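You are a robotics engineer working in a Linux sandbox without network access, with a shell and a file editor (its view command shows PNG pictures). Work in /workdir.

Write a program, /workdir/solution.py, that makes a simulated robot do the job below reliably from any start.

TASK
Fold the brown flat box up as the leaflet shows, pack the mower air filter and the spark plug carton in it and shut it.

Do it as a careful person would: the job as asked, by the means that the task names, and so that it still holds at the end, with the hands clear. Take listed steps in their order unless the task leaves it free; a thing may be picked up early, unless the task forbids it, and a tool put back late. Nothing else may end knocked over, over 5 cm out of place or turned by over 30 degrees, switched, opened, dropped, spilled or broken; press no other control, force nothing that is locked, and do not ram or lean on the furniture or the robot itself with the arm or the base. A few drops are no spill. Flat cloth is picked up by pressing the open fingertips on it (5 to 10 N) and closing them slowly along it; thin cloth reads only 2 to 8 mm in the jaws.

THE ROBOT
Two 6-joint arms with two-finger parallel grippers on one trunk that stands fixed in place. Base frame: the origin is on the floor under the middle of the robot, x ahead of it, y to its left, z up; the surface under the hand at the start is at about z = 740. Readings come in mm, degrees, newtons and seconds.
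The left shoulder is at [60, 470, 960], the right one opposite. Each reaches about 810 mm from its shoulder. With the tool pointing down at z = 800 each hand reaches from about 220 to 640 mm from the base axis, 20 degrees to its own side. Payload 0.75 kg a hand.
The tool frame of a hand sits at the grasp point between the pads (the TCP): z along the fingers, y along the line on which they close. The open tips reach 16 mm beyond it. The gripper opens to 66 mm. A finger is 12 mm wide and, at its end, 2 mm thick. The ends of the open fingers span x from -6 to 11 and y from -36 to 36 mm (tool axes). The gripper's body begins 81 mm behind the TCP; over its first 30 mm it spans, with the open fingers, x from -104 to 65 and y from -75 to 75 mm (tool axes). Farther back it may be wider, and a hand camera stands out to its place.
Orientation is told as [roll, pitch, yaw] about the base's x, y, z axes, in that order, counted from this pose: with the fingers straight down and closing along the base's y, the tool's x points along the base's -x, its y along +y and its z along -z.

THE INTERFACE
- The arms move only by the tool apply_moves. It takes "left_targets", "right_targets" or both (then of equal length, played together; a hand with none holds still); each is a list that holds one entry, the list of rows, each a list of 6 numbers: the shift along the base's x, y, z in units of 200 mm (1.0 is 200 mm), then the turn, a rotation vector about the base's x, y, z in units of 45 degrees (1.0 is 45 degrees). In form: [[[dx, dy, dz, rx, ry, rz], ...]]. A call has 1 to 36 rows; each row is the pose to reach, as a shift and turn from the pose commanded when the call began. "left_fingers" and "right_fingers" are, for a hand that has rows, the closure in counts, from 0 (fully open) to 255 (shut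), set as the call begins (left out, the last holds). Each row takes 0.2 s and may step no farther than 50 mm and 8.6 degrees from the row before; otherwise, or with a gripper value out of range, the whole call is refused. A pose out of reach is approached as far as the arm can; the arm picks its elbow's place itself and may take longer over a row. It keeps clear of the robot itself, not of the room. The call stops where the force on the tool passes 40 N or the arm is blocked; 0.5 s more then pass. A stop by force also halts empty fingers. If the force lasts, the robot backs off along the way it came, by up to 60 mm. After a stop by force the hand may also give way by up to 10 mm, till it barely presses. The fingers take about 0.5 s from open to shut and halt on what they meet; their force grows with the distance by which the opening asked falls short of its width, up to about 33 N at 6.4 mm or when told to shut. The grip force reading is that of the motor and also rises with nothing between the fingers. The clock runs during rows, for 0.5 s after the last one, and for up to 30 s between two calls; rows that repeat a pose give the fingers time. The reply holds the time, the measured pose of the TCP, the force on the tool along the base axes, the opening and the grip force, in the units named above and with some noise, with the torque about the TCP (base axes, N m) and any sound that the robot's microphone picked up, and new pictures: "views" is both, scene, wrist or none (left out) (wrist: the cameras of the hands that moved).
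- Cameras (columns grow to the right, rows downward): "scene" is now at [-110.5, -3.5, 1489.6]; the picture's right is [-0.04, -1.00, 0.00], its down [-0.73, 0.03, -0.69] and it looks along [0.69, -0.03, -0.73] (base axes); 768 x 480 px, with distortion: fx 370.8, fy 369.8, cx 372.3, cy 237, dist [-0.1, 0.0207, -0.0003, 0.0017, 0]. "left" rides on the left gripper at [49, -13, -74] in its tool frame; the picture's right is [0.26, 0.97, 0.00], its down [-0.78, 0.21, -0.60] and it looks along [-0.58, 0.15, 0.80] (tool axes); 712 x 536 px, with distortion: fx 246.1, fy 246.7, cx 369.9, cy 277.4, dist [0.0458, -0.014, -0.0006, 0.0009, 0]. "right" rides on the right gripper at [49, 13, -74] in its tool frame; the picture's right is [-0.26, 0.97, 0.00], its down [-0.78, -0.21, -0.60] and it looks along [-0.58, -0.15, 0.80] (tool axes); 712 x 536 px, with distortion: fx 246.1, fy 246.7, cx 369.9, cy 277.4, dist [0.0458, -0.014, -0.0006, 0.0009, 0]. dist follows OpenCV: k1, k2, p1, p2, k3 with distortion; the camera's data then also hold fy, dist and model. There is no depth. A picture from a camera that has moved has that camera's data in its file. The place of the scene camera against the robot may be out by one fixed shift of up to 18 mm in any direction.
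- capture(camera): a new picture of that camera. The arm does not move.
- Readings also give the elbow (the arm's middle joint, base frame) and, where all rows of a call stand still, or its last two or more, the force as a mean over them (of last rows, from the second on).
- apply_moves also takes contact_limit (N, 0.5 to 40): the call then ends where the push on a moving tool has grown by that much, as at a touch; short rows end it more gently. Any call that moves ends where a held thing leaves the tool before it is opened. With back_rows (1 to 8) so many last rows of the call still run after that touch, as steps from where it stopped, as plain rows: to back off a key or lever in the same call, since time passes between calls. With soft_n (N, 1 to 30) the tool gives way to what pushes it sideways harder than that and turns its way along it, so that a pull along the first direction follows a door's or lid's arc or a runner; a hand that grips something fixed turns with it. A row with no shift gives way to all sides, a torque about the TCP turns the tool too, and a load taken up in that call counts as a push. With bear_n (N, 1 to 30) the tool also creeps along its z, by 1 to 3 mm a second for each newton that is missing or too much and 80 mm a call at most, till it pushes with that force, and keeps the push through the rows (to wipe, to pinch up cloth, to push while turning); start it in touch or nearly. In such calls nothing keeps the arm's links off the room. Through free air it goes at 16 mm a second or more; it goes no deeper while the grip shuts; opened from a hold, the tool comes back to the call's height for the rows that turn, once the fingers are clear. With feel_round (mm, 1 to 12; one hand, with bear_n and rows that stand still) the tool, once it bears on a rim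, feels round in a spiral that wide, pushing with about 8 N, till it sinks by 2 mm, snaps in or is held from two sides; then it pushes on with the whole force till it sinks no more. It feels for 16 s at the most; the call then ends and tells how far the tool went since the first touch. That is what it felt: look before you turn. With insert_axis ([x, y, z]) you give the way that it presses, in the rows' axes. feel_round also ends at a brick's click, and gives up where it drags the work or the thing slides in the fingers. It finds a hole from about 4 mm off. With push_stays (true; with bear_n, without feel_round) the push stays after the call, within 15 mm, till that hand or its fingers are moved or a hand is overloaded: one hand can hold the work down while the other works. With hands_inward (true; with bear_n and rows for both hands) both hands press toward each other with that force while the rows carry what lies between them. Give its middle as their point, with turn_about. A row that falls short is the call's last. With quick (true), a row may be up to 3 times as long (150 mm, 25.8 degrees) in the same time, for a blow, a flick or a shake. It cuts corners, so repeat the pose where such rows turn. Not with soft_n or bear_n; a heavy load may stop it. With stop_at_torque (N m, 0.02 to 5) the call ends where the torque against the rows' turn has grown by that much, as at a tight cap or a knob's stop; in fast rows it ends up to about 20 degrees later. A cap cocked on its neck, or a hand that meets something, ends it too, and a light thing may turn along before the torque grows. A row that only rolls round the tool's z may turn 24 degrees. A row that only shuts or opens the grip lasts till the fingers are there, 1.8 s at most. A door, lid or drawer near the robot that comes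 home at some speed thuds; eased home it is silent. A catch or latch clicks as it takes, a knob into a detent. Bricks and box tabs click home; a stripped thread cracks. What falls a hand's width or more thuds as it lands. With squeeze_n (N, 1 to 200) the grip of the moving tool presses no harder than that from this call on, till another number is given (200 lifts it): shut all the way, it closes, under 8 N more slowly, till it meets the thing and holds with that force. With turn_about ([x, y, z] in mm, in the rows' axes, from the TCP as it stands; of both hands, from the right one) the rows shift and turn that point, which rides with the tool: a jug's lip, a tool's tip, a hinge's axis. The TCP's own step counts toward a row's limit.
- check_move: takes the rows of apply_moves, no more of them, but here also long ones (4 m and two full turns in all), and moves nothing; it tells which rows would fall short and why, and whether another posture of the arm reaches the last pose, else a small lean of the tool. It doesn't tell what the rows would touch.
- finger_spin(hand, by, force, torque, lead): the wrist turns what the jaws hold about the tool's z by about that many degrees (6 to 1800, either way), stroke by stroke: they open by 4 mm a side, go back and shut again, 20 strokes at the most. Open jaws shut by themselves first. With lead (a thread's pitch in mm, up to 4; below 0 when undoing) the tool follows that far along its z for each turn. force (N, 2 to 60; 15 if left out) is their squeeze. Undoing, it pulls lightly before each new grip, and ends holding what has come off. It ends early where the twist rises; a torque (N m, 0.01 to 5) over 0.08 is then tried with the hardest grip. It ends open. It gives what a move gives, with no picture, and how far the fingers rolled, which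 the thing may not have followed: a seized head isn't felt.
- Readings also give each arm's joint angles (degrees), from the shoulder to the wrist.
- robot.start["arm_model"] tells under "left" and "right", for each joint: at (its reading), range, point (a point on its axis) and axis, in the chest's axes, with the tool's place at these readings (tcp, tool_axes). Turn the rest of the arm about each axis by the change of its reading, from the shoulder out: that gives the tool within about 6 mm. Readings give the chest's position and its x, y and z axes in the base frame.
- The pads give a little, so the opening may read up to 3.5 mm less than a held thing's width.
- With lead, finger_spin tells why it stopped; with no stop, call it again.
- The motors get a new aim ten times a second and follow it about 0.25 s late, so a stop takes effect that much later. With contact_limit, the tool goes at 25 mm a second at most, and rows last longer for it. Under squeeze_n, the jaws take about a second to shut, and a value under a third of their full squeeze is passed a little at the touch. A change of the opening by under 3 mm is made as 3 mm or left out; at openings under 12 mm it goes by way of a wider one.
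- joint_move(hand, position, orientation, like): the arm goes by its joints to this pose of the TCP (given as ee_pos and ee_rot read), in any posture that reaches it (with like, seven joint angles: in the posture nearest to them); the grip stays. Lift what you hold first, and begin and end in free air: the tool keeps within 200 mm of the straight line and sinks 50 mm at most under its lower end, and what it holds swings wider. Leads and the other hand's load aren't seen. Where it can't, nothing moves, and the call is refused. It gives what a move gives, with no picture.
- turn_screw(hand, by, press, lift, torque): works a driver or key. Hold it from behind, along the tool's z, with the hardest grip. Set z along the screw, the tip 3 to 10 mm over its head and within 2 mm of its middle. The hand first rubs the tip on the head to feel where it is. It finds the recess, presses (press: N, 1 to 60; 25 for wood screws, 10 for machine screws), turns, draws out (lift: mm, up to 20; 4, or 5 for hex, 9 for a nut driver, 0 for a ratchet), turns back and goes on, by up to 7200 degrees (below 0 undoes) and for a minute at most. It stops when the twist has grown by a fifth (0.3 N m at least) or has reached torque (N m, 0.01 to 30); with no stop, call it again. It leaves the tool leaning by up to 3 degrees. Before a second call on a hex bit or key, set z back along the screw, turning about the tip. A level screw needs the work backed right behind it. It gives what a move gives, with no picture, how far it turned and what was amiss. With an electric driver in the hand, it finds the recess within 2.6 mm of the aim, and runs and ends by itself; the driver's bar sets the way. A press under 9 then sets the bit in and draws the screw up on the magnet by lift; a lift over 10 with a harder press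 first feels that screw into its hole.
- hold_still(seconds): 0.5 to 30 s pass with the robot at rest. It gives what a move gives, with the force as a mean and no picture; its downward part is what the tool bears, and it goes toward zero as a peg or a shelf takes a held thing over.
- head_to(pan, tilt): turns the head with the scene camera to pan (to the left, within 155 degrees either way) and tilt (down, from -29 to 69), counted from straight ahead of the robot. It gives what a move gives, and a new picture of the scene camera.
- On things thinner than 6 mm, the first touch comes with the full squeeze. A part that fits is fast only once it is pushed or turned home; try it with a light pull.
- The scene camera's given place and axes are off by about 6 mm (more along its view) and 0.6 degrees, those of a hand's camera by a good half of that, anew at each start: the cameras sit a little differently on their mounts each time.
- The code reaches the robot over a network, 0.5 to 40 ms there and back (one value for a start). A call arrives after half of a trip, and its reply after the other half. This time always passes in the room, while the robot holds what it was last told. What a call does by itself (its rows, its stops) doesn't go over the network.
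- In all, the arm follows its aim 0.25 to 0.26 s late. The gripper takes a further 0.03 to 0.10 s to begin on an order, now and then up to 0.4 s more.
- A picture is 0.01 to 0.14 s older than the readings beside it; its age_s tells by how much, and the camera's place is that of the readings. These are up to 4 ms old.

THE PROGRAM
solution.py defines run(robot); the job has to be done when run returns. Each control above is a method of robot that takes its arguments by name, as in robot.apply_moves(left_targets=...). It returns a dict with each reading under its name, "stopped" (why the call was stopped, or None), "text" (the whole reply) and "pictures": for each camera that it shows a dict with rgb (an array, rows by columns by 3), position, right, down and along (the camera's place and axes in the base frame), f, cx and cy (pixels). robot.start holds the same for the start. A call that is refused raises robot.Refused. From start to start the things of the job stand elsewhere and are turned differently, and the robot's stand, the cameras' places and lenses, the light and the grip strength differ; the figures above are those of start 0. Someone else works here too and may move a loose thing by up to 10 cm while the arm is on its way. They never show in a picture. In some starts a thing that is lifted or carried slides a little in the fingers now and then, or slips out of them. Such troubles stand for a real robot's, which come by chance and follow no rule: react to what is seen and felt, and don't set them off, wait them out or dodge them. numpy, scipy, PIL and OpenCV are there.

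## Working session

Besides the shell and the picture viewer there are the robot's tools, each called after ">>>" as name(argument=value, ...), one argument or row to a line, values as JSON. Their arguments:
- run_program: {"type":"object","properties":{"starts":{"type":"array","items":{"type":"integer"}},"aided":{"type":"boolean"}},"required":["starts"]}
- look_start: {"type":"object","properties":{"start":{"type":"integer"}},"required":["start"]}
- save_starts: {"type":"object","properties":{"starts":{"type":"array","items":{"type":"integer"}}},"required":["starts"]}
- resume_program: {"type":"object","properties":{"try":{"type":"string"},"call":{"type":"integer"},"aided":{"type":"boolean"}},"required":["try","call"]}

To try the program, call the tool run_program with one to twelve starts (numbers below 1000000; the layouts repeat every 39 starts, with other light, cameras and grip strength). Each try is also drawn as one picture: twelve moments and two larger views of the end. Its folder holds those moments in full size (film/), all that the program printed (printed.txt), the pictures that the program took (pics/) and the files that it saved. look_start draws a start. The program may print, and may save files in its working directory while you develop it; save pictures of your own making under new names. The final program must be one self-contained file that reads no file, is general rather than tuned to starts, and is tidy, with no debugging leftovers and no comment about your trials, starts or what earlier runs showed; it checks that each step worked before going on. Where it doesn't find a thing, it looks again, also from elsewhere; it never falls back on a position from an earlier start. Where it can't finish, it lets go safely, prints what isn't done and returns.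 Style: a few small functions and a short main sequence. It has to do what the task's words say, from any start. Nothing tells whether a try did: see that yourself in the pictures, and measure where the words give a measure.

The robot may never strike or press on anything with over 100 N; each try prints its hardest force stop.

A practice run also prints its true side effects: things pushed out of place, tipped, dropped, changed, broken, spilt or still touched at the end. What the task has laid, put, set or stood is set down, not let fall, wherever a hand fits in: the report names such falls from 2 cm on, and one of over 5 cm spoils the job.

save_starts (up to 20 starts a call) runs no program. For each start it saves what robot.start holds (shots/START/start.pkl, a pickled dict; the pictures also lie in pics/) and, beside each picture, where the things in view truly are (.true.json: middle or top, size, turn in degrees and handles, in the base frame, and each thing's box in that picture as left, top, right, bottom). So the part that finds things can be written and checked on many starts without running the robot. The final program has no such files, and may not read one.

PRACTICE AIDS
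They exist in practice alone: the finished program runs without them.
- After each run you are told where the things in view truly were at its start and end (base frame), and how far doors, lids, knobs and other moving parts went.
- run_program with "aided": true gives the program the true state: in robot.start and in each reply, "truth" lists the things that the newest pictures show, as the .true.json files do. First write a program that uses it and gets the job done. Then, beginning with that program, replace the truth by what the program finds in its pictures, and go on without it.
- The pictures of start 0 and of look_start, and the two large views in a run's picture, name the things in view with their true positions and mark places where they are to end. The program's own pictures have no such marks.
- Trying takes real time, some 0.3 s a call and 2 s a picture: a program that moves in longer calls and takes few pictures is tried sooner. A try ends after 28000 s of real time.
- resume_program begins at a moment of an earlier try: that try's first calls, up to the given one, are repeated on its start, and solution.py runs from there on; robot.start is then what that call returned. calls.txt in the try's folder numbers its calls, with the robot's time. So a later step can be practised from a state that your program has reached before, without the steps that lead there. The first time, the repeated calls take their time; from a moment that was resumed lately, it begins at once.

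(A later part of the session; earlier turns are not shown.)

```bash
cd /workdir/dev; cat t16.py dbg.py v.py dry.py l.sh c0.py; for f in e12 e13 e14 e15 e16 e17 e18 e19 e20; do echo "## $f"; cat $f.py; done
```

```text
from dbg import *
import time
def support(view,camera,folds):
    owners, flat, normals, behind, _ = visible_edges(view, camera, folds)
    if not len(owners): return 0
    pixels = view.pixels(apply(inv(camera), place_edges(owners, flat, folds)))
    rgb = view.colours(pixels[:, None] + normals[:, None] * np.array([-3.0,-1,1, 3.0])[:, None])
    warm,light=warmth(rgb),rgb.sum(-1)
    card, table = (warm > 0.06) & (light > 70), (warm < -0.02) & (light > 110)
    wrong = table[:, 0] | np.where(behind < 0, card[:, 3], table[:, 3])
    step=np.abs(np.log((light[:,1]+30)/(light[:,2]+30)))+WW*np.abs(warm[:,1]-warm[:,2])
    return float(np.where(wrong,-1,np.tanh(step/SC)*(card[:,0]|card[:,1])).sum())
data=[]
for run,items in (('029',{2:'side+',10:'side+',18:'side+'}),('032',{3:'side-',8:'side-'}),('035',{2:'front ear+',4:'back ear+',6:'front ear-',8:'back ear-'}),('042',{3:'wing+',5:'wing+',8:'wing+',11:'wing+'}),('043',{1:'wing-',3:'wing-',5:'wing-',7:'wing-',9:'flap',11:'flap',13:'flap',15:'flap'})):
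    L=pickle.load(open(f'/workdir/runs/{run}_start4/log.pkl','rb'))
    for k,name in items.items():
        e=L[k];b=Belief();b.x,b.cov=[a.copy() for a in e.get('cheat',L[min(k+1,len(L)-1)]['after'])];o=e['reply'];v=View(o['pictures']['left'])
        B,f=true_state(o['truth'])
        for n,a in f.items(): b.expect(n,a,1e-3)
        b.expect('box',[*B[:2,3],np.degrees(np.arctan2(B[1,0],B[0,0]))],[2,2,1])
        n=b.update('left',v,o,(8,5,3))
        data.append((run,k,name,f[name],v,inv(b.box())@b.camera('left',v,o),b.folds(),n))
A=np.arange(0,121,2.)
for WW,SC in ((2,0.15),(3,0.3)):
  print(WW,SC)
  for run,k,name,true,v,C,f,n in data:
    s=np.array([support(v,C,{**f,name:a}) for a in A]);s0=np.array([outline_score(v,C,{**f,name:a}) for a in A])
    far=np.abs(A-A[s.argmax()])>8
    print(run,k,name,n,'true',round(true),'new',A[s.argmax()],'margin %.1f'%(s.max()-s[far].max()),'second',A[far][s[far].argmax()],'old',A[s0.argmax()])
import sys,pickle,os
HERE=os.path.dirname(os.path.abspath(__file__))
for f in os.environ.get('PARTS','base vis').split(): exec(open(f'{HERE}/{f}.py').read())
np.set_printoptions(precision=1,suppress=True,linewidth=200)
TN={'right side':'side+','left side':'side-','front wall':'front','wall top':'rim','inner wall':'inner','back wall':'back','lid':'lid','lid flap':'flap',
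 'right front ear':'front ear+','left front ear':'front ear-','right back ear':'back ear+','left back ear':'back ear-','right lid wing':'wing+','left lid wing':'wing-'}
def true_state(things):
    folds={};A=[];B=[];box=None
    for t in things:
        n=t['name']
        if n=='brown flat box': box=t
        if n[15:] in TN: folds[TN[n[15:]]]=t['now']
    if box is None: return None,folds
    F=panel_frames(folds)
    piv={'side+':(91.5,0),'side-':(-91.5,0),'front':(0,-81.5),'back':(0,81.6),'lid':(0,130.6),'rim':(0,-130.5),'front ear+':(116.7,-78.2),'front ear-':(-116.7,-78.2),'back ear+':(116.7,78.3),'back ear-':(-116.7,78.3),'wing+':(87,207.3),'wing-':(-87,207.3),'flap':(0,283.6),'inner':(0,-137.3)}
    A=[np.array([0,0.])];B=[box['centre'][:2]]
    for t in things:
        k=TN.get(t['name'][15:])
        if k:
            p=PANELS[k][0];ok=True
            while p not in(None,'bottom'):
                ok&=p in folds;p=PANELS[p][0]
            if ok: A.append(apply(F[k],[*piv[k],1.5])[:2]);B.append(t['pivot'][:2])
    A=np.array(A);B=np.array(B);a=A-A.mean(0);b=B-B.mean(0)
    y=np.degrees(np.arctan2((a[:,0]*b[:,1]-a[:,1]*b[:,0]).sum(),(a*b).sum())) if len(A)>2 else box['yaw']
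    R=turn(Z,y)
    return pose(R,[*(B.mean(0)-R[:2,:2]@A.mean(0)),TABLE]),folds
def overlay(view,camera,folds,scale=1,fit=None):
    im=np.clip(view.rgb[...,::-1],0,255).astype(np.uint8).copy()
    im=cv2.resize(im,None,fx=scale,fy=scale)
    o,flat,n,behind,_=visible_edges(view,camera,folds)
    px=view.pixels(apply(inv(camera),place_edges(o,flat,folds)))
    for p,b in zip(px,behind): cv2.circle(im,tuple(int(v) for v in ((p+0.5)*scale-0.5)*16),16,(0,0,255) if b<0 else (0,160,0),-1,cv2.LINE_AA,4)
    return im
def sheet(ims,cols=2,name='tmp/v.png',sc=1):
    h=max(i.shape[0] for i in ims);w=max(i.shape[1] for i in ims)
    ims=[cv2.copyMakeBorder(i,0,h-i.shape[0],0,w-i.shape[1],0) for i in ims]
    while len(ims)%cols: ims.append(ims[0]*0)
    a=np.vstack([np.hstack(ims[i:i+cols]) for i in range(0,len(ims),cols)])
    cv2.imwrite(name,cv2.resize(a,None,fx=sc,fy=sc,interpolation=cv2.INTER_AREA))
# v.py [run] idx...  : pictures of LOG entries with belief overlay (prefix r = raw)
from dbg import *
import glob
a=sys.argv[1:]
run=sorted(glob.glob('runs/*'))[-1]
if a[0].startswith('runs'): run=a.pop(0)
L=pickle.load(open(run+'/log.pkl','rb'))
ims=[]
for k in a:
    e=L[int(k.lstrip('r'))];b=Belief();b.x,b.cov=e['after'];o=e['reply'];c=e['camera'];v=View(o['pictures'][c])
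    C=inv(b.box())@b.camera(c,v,o);sc=2 if c=='scene' else 1
    im=cv2.resize(np.clip(v.rgb[...,::-1],0,255).astype(np.uint8),None,fx=sc,fy=sc,interpolation=cv2.INTER_CUBIC) if k[0]=='r' else overlay(v,C,b.folds(),sc)
    if c=='scene':
        u,w=(v.pixels(apply(inv(C),[0,50,30]))*sc).astype(int);u=np.clip(u-356,0,im.shape[1]-712);w=np.clip(w-300,0,im.shape[0]-536);im=im[w:w+536,u:u+712].copy()
    cv2.putText(im,k,(5,25),0,0.8,(0,0,255),2);ims.append(im)
sheet(ims,cols=int(os.environ.get('C',min(len(ims),3))),sc=float(os.environ.get('S',0.75 if len(ims)>2 else 1)))
# dry run of solution.py against an ideal kinematic robot (no pictures): finds exceptions and reach trouble
import sys,os,numpy as np,pickle
os.chdir('/workdir/tmp');src=open('/workdir/solution.py').read();exec(src)
class Fake:
    class Refused(Exception): pass
    def __init__(s): s.start=pickle.load(open('/workdir/shots/4/start.pkl','rb'))
    def __getattr__(s,k): return lambda *a,**kw: {**s.start,'stopped':None,'text':'','truth':[]}
def play(self,courses,fingers=None,free=True,press=0,**o):
    for h,c in courses.items():
        self.arms[h].rows(c,press);self.arms[h].joints=c[-1]
        if fingers and h in fingers: self.arms[h].opening=fingers[h] or min(self.arms[h].opening,45 if 'bear_n' in o else 2)
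    return True
Rig.play=play;Rig.look=lambda *a,**k:100
def raw(rig,hand,motions,fingers=None,**o):
    a=rig.arms[hand];c=a.solve([m@a.tool() for m in motions])
    if c is None: raise Trouble('raw')
    a.joints=a.wanted=c[-1]
def peek(*a,**k): return {'truth':[]}
def probe(*a): return ''
def cl(*a): pass
def watch(rig,hand,creases=(),*a,**k):
    for c in creases: rig.belief.expect(c,rig.belief[c]*2.2+10,1)
def note(*a):
    if 'Traceback' in str(a[0]): print(*a)
run(Fake());print('dry ok')
cd /workdir; cut -c1-${2:-230} $(ls -d runs/*|tail -1)/log.txt | tail -n ${1:-60}
exec(open('/workdir/dev/dry.py').read().replace("run(Fake());print('dry ok')",""))
exec(open('/workdir/dev/clear.py').read())
from scipy.spatial import cKDTree
PC=panel_cloud(PANELS,inside)
def clr(hand,tool,op,**f):
    F=panel_frames({**rig.belief.folds(),**f});r=[]
    for pn,p in hand_parts(hand,op).items():
        P=apply(inv(rig.belief.box())@tool,p);t=cKDTree(P)
        d,n=min([(t.query(apply(F[n],PC[n]))[0].min(),n) for n in PC]+[(P[:,2].min(),'table')])
        if d<20: r.append(f'{pn}-{n} {d:.0f}')
    return r
def hh(L,R,ol=0,orr=0):
    return round(cKDTree(apply(L,np.vstack(list(hand_parts('left',ol).values())))).query(apply(R,np.vstack(list(hand_parts('right',orr).values()))))[0].min())
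## e12
def main(rig):
    load_state(rig,'/workdir/runs/008_start4/state_cal.pkl')
    D=[]
    for hand,p,pt in (('left',[440,420,740],[0,0,-1]),('left',[470,60,743],[.3,-.3,-1]),('right',[440,-380,740],[.2,0.2,-1])):
        arm=rig.arms[hand];F=tool_frame(pt,Y)
        def rec(tag):
            D.append((hand,tag,arm.aim.copy(),arm.joints.copy(),np.r_[rig.reply[hand+'_contact_force'],rig.reply[hand+'_torque']],arm.way.copy(),arm.wanted.copy()))
        def go(d,r=(0,0,0)):
            N=pose(from_rotvec(r)@A0[:3,:3],A0[:3,3]+d);R=arm.aim
            row=[*(N[:3,3]-R[:3,3])/200,*rotvec(N[:3,:3]@R[:3,:3].T)/45]
            rig.reply=rig.robot.apply_moves(**{hand+'_targets':[[[v*k for v in row] for k in (.3,.6,1,1,1)]]});arm.aim=N;arm.read(rig.reply);rec(str(rig.reply['stopped']))
        rig.move(hand,placed(F,tip(),np.array(p)+Z*80),fingers=0);rec('free')
        rig.move(hand,placed(F,tip(),np.array(p)+Z*8));rec('free')
        A0=arm.aim
        for d in ([0,0,-10],[0,0,-17],[0,0,-24],[6,0,-24],[-6,0,-24],[0,6,-24],[0,-6,-24],[0,0,-24],[0,0,-15],[0,0,-6],[0,0,10],[0,0,40]): go(np.array(d))
        arm.wanted=arm.joints
        rig.move(hand,placed(F,tip(),np.array(p)+Z*120));rec('free')
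    pickle.dump((D,{h:a.lag for h,a in rig.arms.items()}),open('ident.pkl','wb'))
## e13
def main(rig):
    load_state(rig,'/workdir/runs/022_start4/state_a.pkl')
    for k in range(5):
        a=rig.belief['side+']
        if a<8: pinch(rig,'left','side+',0,1,49.2,a,11,18,16,10)
        else: pinch(rig,'left','side+',0,1,49.2,a,min(25,57-49.2*cosd(a)),52,11,15,22)
        w=rig.arms['left'].opening
        if w<12: save_state(rig,'grip')
        release(rig,'left',1)
        watch(rig,'left',['side+'],np.arange(0,100,3.))
        cl(rig,'left')
        if w<12 and a>8: break
    save_state(rig,'b')
## e14
def main(rig):
    load_state(rig,'/workdir/runs/022_start4/state_a.pkl')
    B=rig.belief.box();arm=rig.arms['left'];h='left'
    def F(): return np.array(rig.reply['left_contact_force'])
    def mean():
        o=rig.robot.hold_still(seconds=1);return np.array(o['left_contact_force']),o['left_grasp_force']
    for where,z in (([0,60],3),([175,160],0)):
        G=B@placed(tool_frame(-Z,X),tip(),[*where,z])
        rig.move(h,shifted(G,Z*50),fingers=66);rig.move(h,shifted(G,Z*5),settle=1.5)
        G=bear(rig,h,G,tip(),26)
        for w in (55,44,55,66):
            rig.move(h,G,press=26,fingers=w,squeeze_n=200);note('mean',w,*mean())
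        rig.move(h,shifted(G,Z*50))
    G=B@placed(tool_frame(-Z,X),tip(),[0,60,3])
    rig.move(h,shifted(G,Z*50),fingers=0);rig.move(h,shifted(G,Z*8))
    for P in (0,26):
        if P: G=bear(rig,h,G,tip(),P)
        for d in ([0,30],[0,0],[30,0],[0,0]):
            rig.move(h,shifted(G,[*d,0 if P else 8]),press=P,speed=3);note('drag',P,d,F(),*mean())
            if P: peek(rig,h)
    rig.move(h,shifted(G,Z*50))
## e15
def main(rig):
    load_state(rig,'/workdir/runs/035_start4/state_d.pkl')
    pinch(rig,'rim',4,54.2,0,6,36)
    watch(rig,'left')
    carry_box(rig,310,120,0)
    save_state(rig,'e')
    roll_front(rig)
    save_state(rig,'g')
## e16
def main(rig):
    load_state(rig,'/workdir/runs/032_start4/state_c.pkl')
    arm=rig.arms['left'];arm.read(rig.robot.start);arm.restart()
    c=arm.contact=tip(66,1);T=arm.tool();p=apply(T,c)
    def test(tag):
        rig.move('left',shifted(T,Z*14),speed=5,free=False);peek(rig,'left',tag);rig.move('left',T,speed=3,free=False)
    test('plain')
    rig.move('left',T,press=6)
    rig.move('left',*[about(p,X,a)@T for a in (5,10,15,10,5,0,-5,-10,-15,-10,-5,0)],press=6,speed=6)
    test('rock x')
    rig.move('left',T,press=6)
    rig.move('left',*[about(p,Y,a)@T for a in (-8,-16,-24)],press=6,speed=6);peek(rig,'left','upright')
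    rig.move('left',*[about(p,Y,a)@T for a in (-16,-8,0)],press=6,speed=6)
    test('rock y')
## e17
def main(rig):
    load_state(rig,'/workdir/runs/036_start4/state_e.pkl')
    hold_down(rig, 'left', (0, 35), 45, 20)
    raise_front(rig)
    roll_front(rig)
    save_state(rig,'g')
## e18
def said(rig): note('   said',[l for l in rig.reply['text'].splitlines() if l.split(':')[0] not in rig.reply and 'joints allow' not in l and 'stops so far' not in l])
def main(rig):
    load_state(rig,'/workdir/runs/038_start4/state_f.pkl')
    arm, box = rig.arms['right'], shifted(rig.belief.box(),Y*1.5)
    rig.C=box
    def at(point, lean=45, opening=66):
        return box @ placed(tool_frame([0, sind(lean), -cosd(lean)], Y), PAD + Y * opening / 2, point)
    lift_off(rig, 'left')
    rig.swing('left', raised(rig.arms['left'].goal()), park('left'))
    for upper in (110, 125, 140, 152):
        point = chain_point(90, upper, 9)
        opening = point[1] + 85
        arm.contact = tip(opening, 1)
        rig.move('right', at(point, 0, opening), fingers=opening, squeeze_n=200, speed=6, press=12)
        peek(rig, 'right')
    save_state(rig,'f2')
    tool=at([0, -78, 12], 0, 0)
    rig.move('right', tool, fingers=0, speed=6, press=5);said(rig)
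    peek(rig, 'right')
    arm.contact=PAD
    for a in (-6,6,-6,6,0):
        rig.move('right', about(apply(tool,PAD),X,a)@tool, speed=6, press=5);said(rig)
        peek(rig, 'right')
    rig.move('right', arm.goal(), fingers=50, free=False)
    peek(rig, 'right')
## e19
def said(rig): note('   said',[l for l in rig.reply['text'].splitlines() if l.split(':')[0] not in rig.reply and 'joints allow' not in l and 'stops so far' not in l])
def main(rig):
    load_state(rig,'/workdir/runs/039_start4/state_f2.pkl')
    arm=rig.arms['right'];arm.read(rig.robot.start);arm.restart();arm.contact=PAD
    T=arm.tool();p=apply(T,PAD)
    T=about(p,X,-3)@T
    for sq,f in ((30,12),(30,25),(20,25),(14,25),(10,25),(30,25)):
        rig.move('right', T, fingers=0, squeeze_n=sq, **bearing(f));said(rig)
        rig.robot.hold_still(seconds=2)
        peek(rig, 'right',f'{sq} {f}')
    for a in (-8,0):
        rig.move('right', about(p,X,a)@T, speed=6, **bearing(20));said(rig)
        peek(rig, 'right')
    rig.move('right', arm.goal(), fingers=50, free=False);said(rig)
    peek(rig, 'right')
## e20
def said(rig): note('   said',[l for l in rig.reply['text'].splitlines() if not l.startswith(('left','right','chest','head','clock','stops so'))])
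def main(rig):
    load_state(rig,'/workdir/runs/039_start4/state_f2.pkl')
    arm=rig.arms['right'];arm.read(rig.robot.start);arm.restart();arm.contact=PAD
    T=shifted(arm.tool(),Z*4)
    rig.move('right', T, free=False);said(rig)
    for w in (16,24,40):
        rig.move('right', T, fingers=w, free=False);said(rig)
        peek(rig, 'right')
    rig.move('right', shifted(T,[0,-20,90]), free=False);said(rig)
    peek(rig,'right');peek(rig,'scene')
```

```bash
cd /workdir; ls runs | tail -60 | tr '\n' ' '; echo; ls shots/4 shots/4/pics; python3 -c "
import json
d=json.load(open('shots/4/pics/000_scene.true.json'))
for t in d['things']: print(t)
" | cut -c1-400; du -sh runs; df -h . | tail -1
```

```text
003_start4 004_start28 005_start18 006_start18 007_start4 008_start4 009_start4 010_start4 011_start4 012_start4 013_start4 014_start4 015_start4 016_start4 017_start4 018_start4 019_start4 020_start4 021_start4 022_start4 023_start4 024_start4 025_start4 026_start4 027_start4 028_start4 029_start4 030_start4 031_start4 032_start4 033_start4 034_start4 035_start4 036_start4 037_start4 038_start4 039_start4 040_start4 041_start4 042_start4 043_start4 044_start4 045_start4 046_start4 047_start4 048_start4 049_start4 050_start4 051_start4 052_start4 053_start4 054_start4 
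shots/4:
pics
start.pkl

shots/4/pics:
000_left.json
000_left.png
000_left.true.json
000_right.json
000_right.png
000_right.true.json
000_scene.json
000_scene.png
000_scene.true.json
{'name': 'brown flat box', 'centre': [303.0, 89.0, 741.0], 'size': [183.0, 163.0, 3.0], 'yaw': 20.0, 'tilt': 0, 'foot_top_z': [740.0, 743.0], 'box': [277, 276, 373, 355]}
{'name': 'mower air filter', 'centre': [387.0, -162.0, 750.0], 'size': [110.0, 52.0, 20.0], 'yaw': -9.0, 'tilt': 0, 'foot_top_z': [740.0, 760.0], 'box': [422, 263, 449, 311]}
{'name': 'brown flat box inside', 'top': [302.0, 91.0, 743.0], 'size': [156.0, 126.0], 'yaw': 20.0}
{'name': 'spark plug carton', 'centre': [323.0, -303.0, 751.0], 'size': [88.0, 22.0, 22.0], 'yaw': -81.0, 'tilt': 0, 'foot_top_z': [740.0, 762.0], 'box': [482, 301, 525, 320]}
{'name': 'brown flat box right side', 'centre': [412.0, 129.0, 741.0], 'moves': 'turns', 'axis': [0.35, -0.94, 0.0], 'pivot': [389.0, 121.0, 741.0], 'now': 0.0, 'shut_open': [90.0, 0.0], 'box': [275, 260, 345, 294]}
{'name': 'brown flat box front wall', 'centre': [340.0, -11.0, 741.0], 'moves': 'turns', 'axis': [-0.94, -0.35, 0.0], 'pivot': [331.0, 13.0, 741.0], 'now': -0.0, 'shut_open': [90.0, 0.0], 'box': [346, 269, 396, 345]}
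{'name': 'brown flat box wall top', 'centre': [349.0, -37.0, 741.0], 'moves': 'turns', 'axis': [-0.94, -0.35, 0.0], 'pivot': [348.0, -33.0, 741.0], 'now': -0.0, 'shut_open': [90.0, 0.0], 'box': [367, 270, 398, 336]}
{'name': 'brown flat box right front ear', 'centre': [449.0, 28.0, 741.0], 'handles': [[453.0, 6.0, 741.0]], 'moves': 'turns', 'axis': [-0.94, -0.35, 0.0], 'pivot': [440.0, 56.0, 741.0], 'now': -0.0, 'shut_open': [90.0, 0.0], 'box': [340, 257, 369, 275]}
{'name': 'brown flat box back wall', 'centre': [266.0, 189.0, 741.0], 'moves': 'turns', 'axis': [0.94, 0.35, 0.0], 'pivot': [275.0, 166.0, 741.0], 'now': -0.0, 'shut_open': [90.0, 0.0], 'box': [255, 295, 291, 354]}
{'name': 'brown flat box inner wall', 'centre': [359.0, -62.0, 741.0], 'handles': [[364.0, -78.0, 741.0]], 'moves': 'turns', 'axis': [-0.94, -0.35, 0.0], 'pivot': [351.0, -40.0, 741.0], 'now': -0.0, 'shut_open': [90.0, 0.0], 'box': [370, 267, 418, 335]}
{'name': 'brown flat box left side', 'centre': [194.0, 49.0, 741.0], 'moves': 'turns', 'axis': [-0.35, 0.94, 0.0], 'pivot': [217.0, 58.0, 741.0], 'now': 0.0, 'shut_open': [90.0, 0.0], 'box': [339, 345, 376, 356]}
{'name': 'brown flat box right back ear', 'centre': [375.0, 228.0, 741.0], 'handles': [[364.0, 247.0, 741.0]], 'moves': 'turns', 'axis': [0.94, 0.35, 0.0], 'pivot': [386.0, 203.0, 741.0], 'now': 0.0, 'shut_open': [90.0, 0.0], 'box': [251, 278, 278, 300]}
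{'name': 'brown flat box left front ear', 'centre': [231.0, -52.0, 741.0], 'handles': [[248.0, -70.0, 741.0]], 'moves': 'turns', 'axis': [-0.94, -0.35, 0.0], 'pivot': [220.0, -25.0, 741.0], 'now': -0.0, 'shut_open': [90.0, 0.0], 'box': [372, 337, 406, 356]}
{'name': 'leaflet', 'centre': [635.0, 157.0, 873.0], 'size': [420.0, 193.0, 265.0], 'yaw': -86.0, 'tilt': 0, 'foot_top_z': [740.0, 1005.0], 'box': [207, 111, 389, 239]}
{'name': 'brown flat box lid', 'centre': [231.0, 284.0, 741.0], 'moves': 'turns', 'axis': [0.94, 0.35, 0.0], 'pivot': [258.0, 212.0, 741.0], 'now': -0.0, 'shut_open': [90.0, 0.0], 'box': [185, 301, 266, 354]}
{'name': 'brown flat box right lid wing', 'centre': [330.0, 323.0, 741.0], 'handles': [[339.0, 339.0, 741.0]], 'moves': 'turns', 'axis': [0.35, -0.94, 0.0], 'pivot': [313.0, 314.0, 741.0], 'now': 0.0, 'shut_open': [90.0, 0.0], 'box': [189, 293, 253, 321]}
1.4G	runs
/dev/vda        252G  3.0G   79G   4% /
```

View /workdir/start0/pics/000_scene.png

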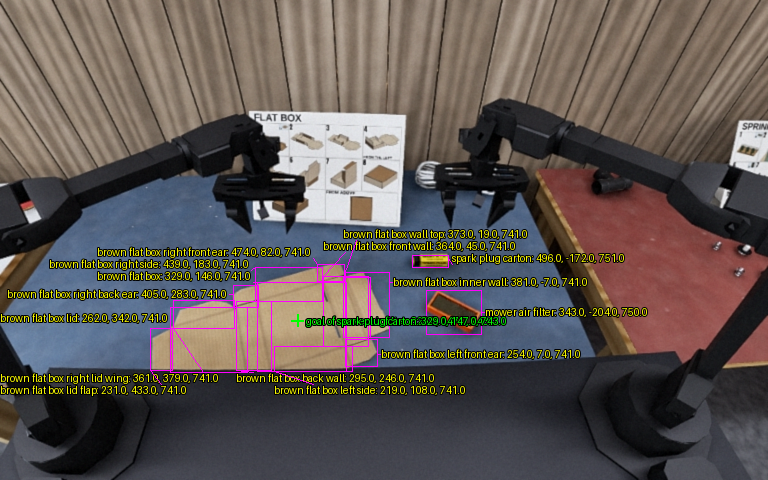

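```bash
cd /workdir/dev; for f in e21 e22 e23 e24 e25 e26 e27; do echo "## $f"; cat $f.py; done; cat clear.py; echo; cd ..; sed -n '/^def main/,/^import pickle/p' runs/035_start4/solution.py 2>/dev/null | head -30; ls runs/035_start4 | head -20; sed -n '/^def main/,/^import pickle/p' runs/040_start4/solution.py 2>/dev/null | head -30
```

```text
## e21
def main(rig):
    load_state(rig,'/workdir/runs/039_start4/state_f2.pkl')
    for arm in rig.arms.values(): arm.read(rig.robot.start);arm.restart()
    rig.swing('right',raised(rig.arms['right'].goal()),park('right'))
    o=peek(rig);cheat(rig,o)
    carry_box(rig,378,110,0)
    save_state(rig,'h')
    crease_up(rig,'wing+',221,41.3,86)
    save_state(rig,'i')
## e22
def main(rig):
    load_state(rig,'/workdir/runs/042_start4/state_i.pkl')
    crease_up(rig,'wing-',221,41.3,88)
    save_state(rig,'j')
    crease_up(rig,'flap',0,40.8,101)
    save_state(rig,'k')
## e23
def main(rig):
    load_state(rig,'/workdir/runs/044_start4/state_m.pkl')
    for arm in rig.arms.values(): arm.read(rig.robot.start);arm.restart()
    rig.move('left',raised(rig.arms['left'].goal(),TABLE+200))
    o=peek(rig);cheat(rig,o)
    shut_lid(rig)
## e24
def main(rig):
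    load_state(rig,'/workdir/runs/043_start4/state_k.pkl')
    for arm in rig.arms.values(): arm.read(rig.robot.start);arm.restart()
    o=peek(rig);cheat(rig,o);
    if not o['truth']: rig.belief.expect('flap',99,1)
    raise_lid(rig)
    o=peek(rig);cheat(rig,o);save_state(rig,'l')
    shut_lid(rig)
## e25
def main(rig):
    load_state(rig,'/workdir/runs/050_start4/state_l.pkl')
    for arm in rig.arms.values(): arm.read(rig.robot.start)
    shut_lid(rig)
## e26
def main(rig):
    load_state(rig,'/workdir/runs/043_start4/state_j.pkl')
    for arm in rig.arms.values(): arm.read(rig.robot.start);arm.restart()
    rig.belief.expect('flap',33,1)
    o=peek(rig);cheat(rig,o);cl(rig,'scene')
    watch(rig,'left')
    pinch(rig,'flap',0,40.8,64)
    rig.belief.expect('flap',62,1)
    watch(rig,'left');o=peek(rig);cheat(rig,o)
    raise_lid(rig)
    o=peek(rig);cheat(rig,o);save_state(rig,'l')
    shut_lid(rig)
## e27
def main(rig):
    load_state(rig,'/workdir/runs/052_start4/state_l.pkl')
    for arm in rig.arms.values(): arm.read(rig.robot.start)
    shut_lid(rig)
# hand point cloud and clearance to the box's panels (dev only)
import numpy as np
def _box(x,y,z,step=8):
    g=[np.linspace(a,b,max(2,int((b-a)/step)+1)) for a,b in (x,y,z)]
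    P=np.stack(np.meshgrid(*g,indexing='ij'),-1).reshape(-1,3)
    m=np.zeros(len(P),bool)
    for i in range(3): m|=(P[:,i]==g[i][0])|(P[:,i]==g[i][-1])
    return P[m]
def hand_parts(hand,opening):
    s=-1 if hand=='left' else 1
    parts={'rail':_box((-28,28),(-75,75),(-111,-81)),'body':_box((-45,35),(-40,40),(-200,-100)),'big':_box((-104,-50),(-23,23),(-160,-95)),'cube':_box((38,65),(s*13-13,s*13+13),(-100,-70))}
    f=[]
    for k in(-1,1):
        for d in np.arange(40,97,6):
            for x in np.linspace(-1.2-.18*d,max(8.85+.2*d,38 if 70<d<86 else 0),4):
                for t in(0,min(22,1+.42*d)): f.append([x,k*(opening/2+t),16-d])
    parts['finger']=np.array(f)
    return parts
def panel_cloud(PANELS,inside,step=5):
    out={}
    for n,(_,_,_,o) in PANELS.items():
        g=np.stack(np.meshgrid(*[np.arange(o[:,i].min(),o[:,i].max(),step) for i in(0,1)],indexing='ij'),-1).reshape(-1,2)
        e=np.concatenate([np.linspace(a,b,int(np.linalg.norm(a-b)/3)+2) for a,b in zip(o,np.roll(o,-1,0))])
        p=np.vstack([g[inside(o,g)],e]);out[n]=np.c_[p,np.full(len(p),1.5)]
    return out

def main(rig):
    load_state(rig,'/workdir/runs/032_start4/state_c.pkl')
    arm=rig.arms['left'];arm.read(rig.robot.start);arm.restart();arm.contact=tip(66,1)
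    rig.move('left',*pivot(arm,Y,-29),speed=8,**bearing(7));lift_off(rig,'left')
    rig.move('left',raised(placed(tool_frame(-Z,X*-1),PAD,apply(arm.tool(),PAD))))
    rig.belief.expect('box',[388,197,1],[5,5,2])
    watch(rig,'left')
    for s,x in (('+',-50),('-',70)):
        hold_down(rig,'right',(x,-168),35,10)
        for name in ('front ear'+s,'back ear'+s):
            fold_ear(rig,name)
        lift_off(rig,'right')
    rig.swing('right',park('right'))
    save_state(rig,'d')
    watch(rig,'left')
    for a,top in ((0,18),(8,45)):
        pinch(rig,'rim',4,54.2,a,7,top)
        watch(rig,'left')
    save_state(rig,'e')
FL=1

import pickle,os
calls.txt
film
film.png
kd.pkl
log.pkl
log.txt
pics
printed.txt
solution.py
state_d.pkl
state_e.pkl
def main(rig):
    load_state(rig,'/workdir/runs/039_start4/state_f2.pkl')
    arm=rig.arms['right'];arm.read(rig.robot.start);arm.restart();arm.contact=PAD
    T=arm.tool();p=apply(T,PAD)
    T=about(p,X,-3)@T
    for sq,f in ((30,12),(30,25),(20,25),(14,25),(10,25),(30,25)):
        rig.move('right', T, fingers=0, squeeze_n=sq, **bearing(f));said(rig)
        rig.robot.hold_still(seconds=2)
        peek(rig, 'right',f'{sq} {f}')
    for a in (-8,0):
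        rig.move('right', about(p,X,a)@T, speed=6, **bearing(20));said(rig)
        peek(rig, 'right')
    rig.move('right', arm.goal(), fingers=50, free=False);said(rig)
    peek(rig, 'right')

import pickle,os
```

```bash
cd /workdir; cut -c1-200 runs/040_start4/log.txt | head -50; echo; cut -c1-200 runs/041_start4/log.txt | head -30
```

```text
r tips [  9.2 -71.1  30. ] [  9.2 -62.8  30. ] z [  1.2  -0.4 -57.3] err [-0.4 -0.7 -0.2] P 12 F [-0. -3. 16.] w 8.3 29.9 t 632.7
   said []
PEEK 0 30 12 632.7 [311.0, 135.0, 742.0] 1 t0 front=89.9 rim=72.1 inner=108.0 side+=88.4 back ear+=88.8 side-=88.4 front ear-=89.6 back ear-=89.2
r tips [  9.1 -71.1  29. ] [  9.2 -62.5  28.9] z [  1.3  -0.5 -57.3] err [-0.5 -0.5 -1.3] P 25 F [ 7. 13. 35.] w 8.6 29.9 t 636.5
   said []
PEEK 1 30 25 636.5 [311.0, 135.0, 742.0] 1 t0 front=89.8 rim=80.8 inner=99.7 side+=88.8 back ear+=88.8 side-=88.8 front ear-=89.6 back ear-=89.2
r tips [  8.7 -71.9  28.9] [  8.7 -63.3  28.8] z [  1.2  -0.8 -57.3] err [-0.9 -1.2 -1.4] P 25 F [-0. -1. 25.] w 8.6 19.5 t 640.0
   said []
PEEK 2 20 25 640.0 [311.0, 135.0, 742.0] 1 t0 front=89.6 rim=81.0 inner=99.4 side+=88.8 back ear+=88.8 side-=88.8 front ear-=89.6 back ear-=89.2
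r tips [  8.1 -72.4  25.7] [  8.1 -63.4  25.6] z [  1.2  -0.8 -57.3] err [-1.5 -1.5 -4.6] P 25 F [ 5.  9. 23.] w 9.0 13.4 t 643.4
   said []
PEEK 3 14 25 643.4 [311.0, 134.0, 742.0] 1 t0 front=89.6 rim=81.0 inner=99.4 side+=88.8 back ear+=88.8 side-=88.8 front ear-=89.6 back ear-=89.2
r tips [  5.1 -76.3   1.8] [  5.2 -66.9   1.4] z [  0.7  -2.  -57.3] err [ -4.3  -4.9 -28.7] P 25 F [-4. -6. 22.] w 9.4 8.9 t 646.9
   said []
PEEK 4 10 25 646.9 [311.0, 131.0, 741.0] 1 t0 front=90.3 rim=81.9 inner=98.5 side+=88.9 back ear+=88.7 side-=88.9 front ear-=89.8 back ear-=89.1
r tips [  5.3 -75.6   1.6] [  5.3 -67.    1.3] z [  0.6  -2.2 -57.3] err [ -4.1  -4.6 -28.8] P 25 F [ -9. -16.  28.] w 8.6 29.4 t 650.3
   said []
PEEK 5 30 25 650.3 [311.0, 131.0, 741.0] 1 t0 front=90.5 rim=81.9 inner=98.5 side+=88.9 back ear+=88.7 side-=88.9 front ear-=90.0 back ear-=89.1
Traceback: limit [64.7 65.5 33.1 -1.1 82.1 64.9] [65.1 72.3 19.4 -2.2 91.4 64.9] [319.3  57.1 786.1]
Traceback (most recent call last):
  File "solution.py", line 1049, in run
    try: main(rig)
         ~~~~^^^^^
  File "solution.py", line 996, in main
    rig.move('right', about(p,X,a)@T, speed=6, **bearing(20));said(rig)
    ~~~~~~~~^^^^^^^^^^^^^^^^^^^^^^^^^^^^^^^^^^^^^^^^^^^^^^^^^
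  File "solution.py", line 648, in move
    raise Trouble(f'the {hand} arm cannot follow its path')
<run_path>.Trouble: the right arm cannot follow its path


r tips [  3.1 -79.8   2.1] [  3.2 -71.3   1.7] z [  0.1  -3.  -57.2] err [-2.1 -4.3 -3.4] P 0 F [ 8. 14.  4.] w 8.5 29.9 t 654.0
   said []
r tips [  3.2 -84.5   2.7] [  3.3 -68.    1.8] z [  0.1  -3.1 -57.2] err [-2.1 -5.  -3.1] P 0 F [ 4. 10.  2.] w 16.6 0.6 t 654.9
   said []
PEEK 0  654.9 [308.0, 129.0, 741.0] 1 t0 front=89.5 rim=81.4 inner=97.7 side+=88.9 front ear+=89.6 back ear+=88.7 side-=88.9 back ear-=89.1
r tips [  3.3 -89.1   3.1] [  3.3 -64.7   1.8] z [  0.   -3.3 -57.2] err [-2.  -5.6 -2.9] P 0 F [-1. -1.  1.] w 24.5 0.1 t 656.0
   said []
PEEK 1  656.0 [309.0, 131.0, 742.0] 1 t0 front=89.5 rim=81.4 inner=97.7 side+=88.9 front ear+=89.6 back ear+=88.7 side-=88.9 back ear-=89.1
r tips [  3.6 -97.2   3.9] [  3.8 -57.2   1.7] z [  0.   -3.2 -57.2] err [-1.6 -5.9 -2.5] P 0 F [ 5. 10.  6.] w 40.1 0.1 t 657.2
   said []
PEEK 2  657.2 [309.0, 136.0, 741.0] 1 t0 front=89.5 rim=81.4 inner=97.7 side+=88.9 front ear+=89.6 back ear+=88.7 side-=88.9 back ear-=89.1
r tips [  -0.1 -122.7   75.5] [  0.  -82.4  72.2] z [ -0.8  -4.6 -57.1] err [ -4.9 -10.8 -21.5] P 0 F [ 4. 10. -2.] w 40.5 0.2 t 659.3
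   said []
PEEK 3  659.3 [307.0, 120.0, 742.0] 1 t0 front=89.5 rim=81.4 inner=97.6 side+=88.9 front ear+=89.6 back ear+=88.7 side-=88.9 back ear-=89.1
PEEK 4  659.3 [307.0, 120.0, 742.0] 1 t0 front=89.5 rim=81.4 inner=97.6 side+=88.9 front ear+=89.6 back ear+=88.7 side-=88.9 back ear-=89.1
```

```bash
cd /workdir; cut -c1-200 runs/038_start4/log.txt | head -70
```

```text
l tips [-90.7 -84.7  34.5] z [ 40.4  -0.8 -40.7] err [-1.4  0.1  0.3] P 0 F [-2. -4.  4.] w 0.0 24.0 t 571.5
l tips [-88.7 -84.9  10.3] z [ 40.8  -1.1 -40.2] err [ 0.5 -0.1  0.1] P 0 F [-2. -4.  5.] w 0.0 23.5 t 573.0
l tips [-86.5 -82.3   8.6] z [ 41.1  -0.8 -39.9] err [2.7 2.5 4.2] P 0 F [-3. -4.  8.] w 0.0 23.0 t 574.6
l tips [-86.9 -81.4   8.3] z [ 41.   -0.5 -40. ] err [2.2 3.3 3.9] P 20 F [ 1.  3. 19.] w 0.0 23.5 t 576.3
l tips [-86.7 -80.8   8.3] z [ 41.1  -0.3 -40. ] err [2.5 3.9 3.9] P 20 F [ 1. -1. 21.] w 0.0 23.4 t 577.2
r tips [  -0.4 -200.3   29.5] [   0.9 -153.    75.6] z [  1.   40.  -41.1] err [-3.8 -3.8 -2.2] P 0 F [-0. -1.  2.] w 66.1 0.1 t 581.7
r tips [   4.1 -197.3    6.5] [   4.3 -150.5   53.1] z [ -0.1  40.4 -40.6] err [ 0.4 -1.2 -1. ] P 0 F [-4. -3.  4.] w 66.1 0.0 t 584.1
r tips [   5.2 -196.     2.2] [   5.3 -149.2   48.9] z [ -0.1  40.5 -40.6] err [1.5 0.1 0.8] P 0 F [-3. -3.  4.] w 66.1 0.1 t 585.5
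r tips [   5.1 -196.     1. ] [   5.2 -149.2   47.7] z [ -0.   40.5 -40.6] err [ 1.3  0.1 -0.5] P 3 F [-3. -3.  5.] w 66.1 0.0 t 586.4
r tips [   8.  -184.8    0.9] [   8.8 -138.    47.6] z [  0.4  40.4 -40.6] err [ 4.5 -4.7 -0.6] P 3 F [ -3. -11.   8.] w 66.1 0.1 t 588.1
r tips [  8.9 -86.5  89.1] [  9.  -39.8 135.8] z [  0.8  40.5 -40.6] err [ 4.9 -1.4  0.5] P 0 F [-4. -8.  2.] w 66.1 0.0 t 592.6
PEEK 0  592.6 [309.0, 122.0, 741.0] 1 t0 front=79.9 rim=12.4 inner=6.2 side+=79.9 front ear+=88.4 back ear+=88.9 side-=80.8 front ear-=89.7 back ear-=89.2
r tips [   9.3 -187.8   77.2] [   9.  -141.5  124.3] z [  0.7  40.9 -40.2] err [5.1 1.9 2.3] P 0 F [ 5.  6. -4.] w 66.1 0.1 t 595.4
PEEK 1  595.4 [309.0, 122.0, 741.0] 1 t0 front=37.5 rim=5.9 inner=1.3 side+=79.9 front ear+=88.4 back ear+=88.9 side-=80.7 front ear-=89.7 back ear-=89.2
r tips [   5.8 -196.5   19.8] [   5.6 -149.9   66.4] z [  0.   40.5 -40.5] err [ 1.9 -1.4  0.1] P 0 F [-3. -5.  3.] w 65.9 0.0 t 597.7
r tips [   5.9 -116.9   48.8] [  6.2 -70.2  95.3] z [  0.7  40.4 -40.6] err [ 2.1 -0.1  0.7] P 0 F [-4. -7.  3.] w 65.9 0.0 t 601.0
PEEK 2  601.0 [309.0, 122.0, 741.0] 1 t0 front=90.7 rim=11.3 inner=5.2 side+=79.9 front ear+=91.6 back ear+=88.9 side-=80.7 front ear-=91.5 back ear-=89.2
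r tips [   6.3 -109.9   45.4] [  6.7 -59.4  87.6] z [  0.4  36.8 -44. ] err [ 2.6 -2.1 -0.9] P 4 F [-2. -7.  4.] w 65.9 0.0 t 602.4
PEEK 3  602.4 [309.0, 122.0, 741.0] 1 t0 front=93.0 rim=18.4 inner=10.6 side+=79.8 front ear+=106.4 back ear+=88.9 side-=80.4 front ear-=107.9 back ear-=89.2
r tips [   6.1 -103.3   41.4] [  6.7 -47.5  77. ] z [  0.4  30.8 -48.3] err [ 2.5 -0.1  0.3] P 8 F [-2. -6.  6.] w 66.1 0.0 t 603.9
PEEK 4  603.9 [309.0, 122.0, 741.0] 1 t0 front=92.9 rim=37.1 inner=13.4 side+=79.8 front ear+=106.8 back ear+=88.9 side-=80.0 front ear-=107.5 back ear-=89.2
r tips [   5.2 -103.6   36.4] [  6.  -42.6  61.9] z [  0.6  22.1 -52.9] err [ 1.6  0.1 -0.7] P 11 F [-1. -4.  7.] w 66.1 0.1 t 605.4
PEEK 5  605.4 [309.0, 122.0, 741.0] 1 t0 front=91.4 rim=61.0 inner=13.3 side+=82.3 front ear+=104.3 back ear+=88.9 side-=82.3 front ear-=104.3 back ear-=89.2
r tips [   5.4 -107.4   34.4] [  5.9 -42.4  46.5] z [  0.4  10.4 -56.3] err [ 1.7  0.6 -1.8] P 12 F [-3. -6.  7.] w 66.1 0.1 t 607.2
PEEK 6  607.2 [309.0, 122.0, 741.0] 1 t0 front=89.7 rim=84.6 inner=13.5 side+=89.9 front ear+=104.1 back ear+=88.9 side-=89.9 front ear-=104.5 back ear-=89.2
STATE f calls 26 clock 607.2
r tips [  6.1 -86.4  36.7] [  6.3 -45.6  42.6] z [  0.1   8.2 -56.7] err [ 2.3 -3.1  2.4] P 12 F [ -7. -17.  13.] w 41.2 1.0 t 608.7
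PEEK 7  608.7 [309.0, 122.0, 741.0] 1 t0 front=84.6 rim=92.1 inner=16.1 side+=91.7 front ear+=98.2 back ear+=88.9 side-=91.7 front ear-=98.5 back ear-=89.2
r tips [  6.3 -85.6  36.8] [  6.5 -45.1  41.5] z [  0.4   6.6 -56.9] err [ 2.5 -0.6  8.8] P 12 F [ -8. -18.  18.] w 40.7 10.9 t 610.0
PEEK 8  610.0 [309.0, 122.0, 741.0] 1 t0 front=85.0 rim=89.4 inner=20.8 side+=91.7 front ear+=98.1 back ear+=88.9 side-=91.7 front ear-=98.3 back ear-=89.2
l tips [ 0.9 32.2 48.8] z [  0.1 -40.7 -40.3] err [ 0.8 -0.  -2. ] P 0 F [ 4. -2. -5.] w 0.0 23.4 t 612.2
l tips [ 35.3 282.3 243.4] z [ -0.    0.6 -57.3] err [ 1.7  2.6 -0.6] P 0 F [-5.  1. -3.] w 0.0 23.4 t 617.7
r tips [  7.  -80.5  28.6] [  7.1 -48.6  29.1] z [  0.6   0.8 -57.3] err [3.1 3.1 3.3] P 9 F [-1. -3.  7.] w 31.9 0.4 t 619.5
PEEK 9  619.5 [310.0, 127.0, 741.0] 1 t0 front=87.8 rim=92.3 inner=43.2 side+=90.4 front ear+=90.4 back ear+=88.9 side-=90.4 front ear-=90.3 back ear-=89.2
stopped stopped in row 4 (right hand): the held thing left the tool; the commanded pose is now the measured one
r tips [  5.3 -81.2  22.8] [  5.4 -58.9  23.1] z [  0.3   0.7 -57.3] err [1.5 2.4 3.7] P 4 F [-2. -4.  3.] w 22.3 3.0 t 622.9
PEEK 10  622.9 [309.0, 124.0, 741.0] 1 t0 front=88.7 rim=97.0 inner=56.8 side+=90.0 front ear+=89.5 back ear+=88.9 side-=90.0 front ear-=89.5 back ear-=89.2
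r tips [  6.2 -80.5  23.1] [  6.2 -62.9  23.5] z [  0.7   1.3 -57.3] err [2.2 5.9 6.3] P 0 F [ 5. 14. -2.] w 17.6 27.3 t 624.0
[]
PEEK 11  624.0 [310.0, 125.0, 742.0] 1 t0 front=88.8 rim=93.1 inner=67.5 side+=89.9 front ear+=89.5 back ear+=88.8 side-=89.9 front ear-=89.5 back ear-=89.2
r tips [  6.8 -86.2  24.8] [  6.8 -56.3  25.5] z [  0.7   1.4 -57.3] err [2.8 6.3 8.2] P 0 F [-0.  1. -2.] w 29.9 0.8 t 625.1
PEEK 12  625.1 [310.0, 121.0, 742.0] 1 t0 front=88.0 rim=91.4 inner=51.2 side+=89.3 front ear+=89.5 back ear+=88.8 side-=89.3 front ear-=89.5 back ear-=89.2
r tips [  7.9 -90.4 112.3] [  8.  -59.8 112.7] z [  0.4   0.7 -57.3] err [4.  2.7 2.5] P 0 F [-1. -2. -4.] w 30.6 2.6 t 627.3
LOOK 13 right 0  [309.3 120.1   0.6] rim=4 inner=-1 side+=80 front ear+=88 back ear+=89 side-=81 front ear-=90 back ear-=89 | TRUE [312.0, 107.0, 807.0] 1 t14 front=86.4 rim=82.7 inner=49.3 back=1.8 l
  cheat 0 [312. 107.   1.]
STATE g calls 43 clock 627.3
```

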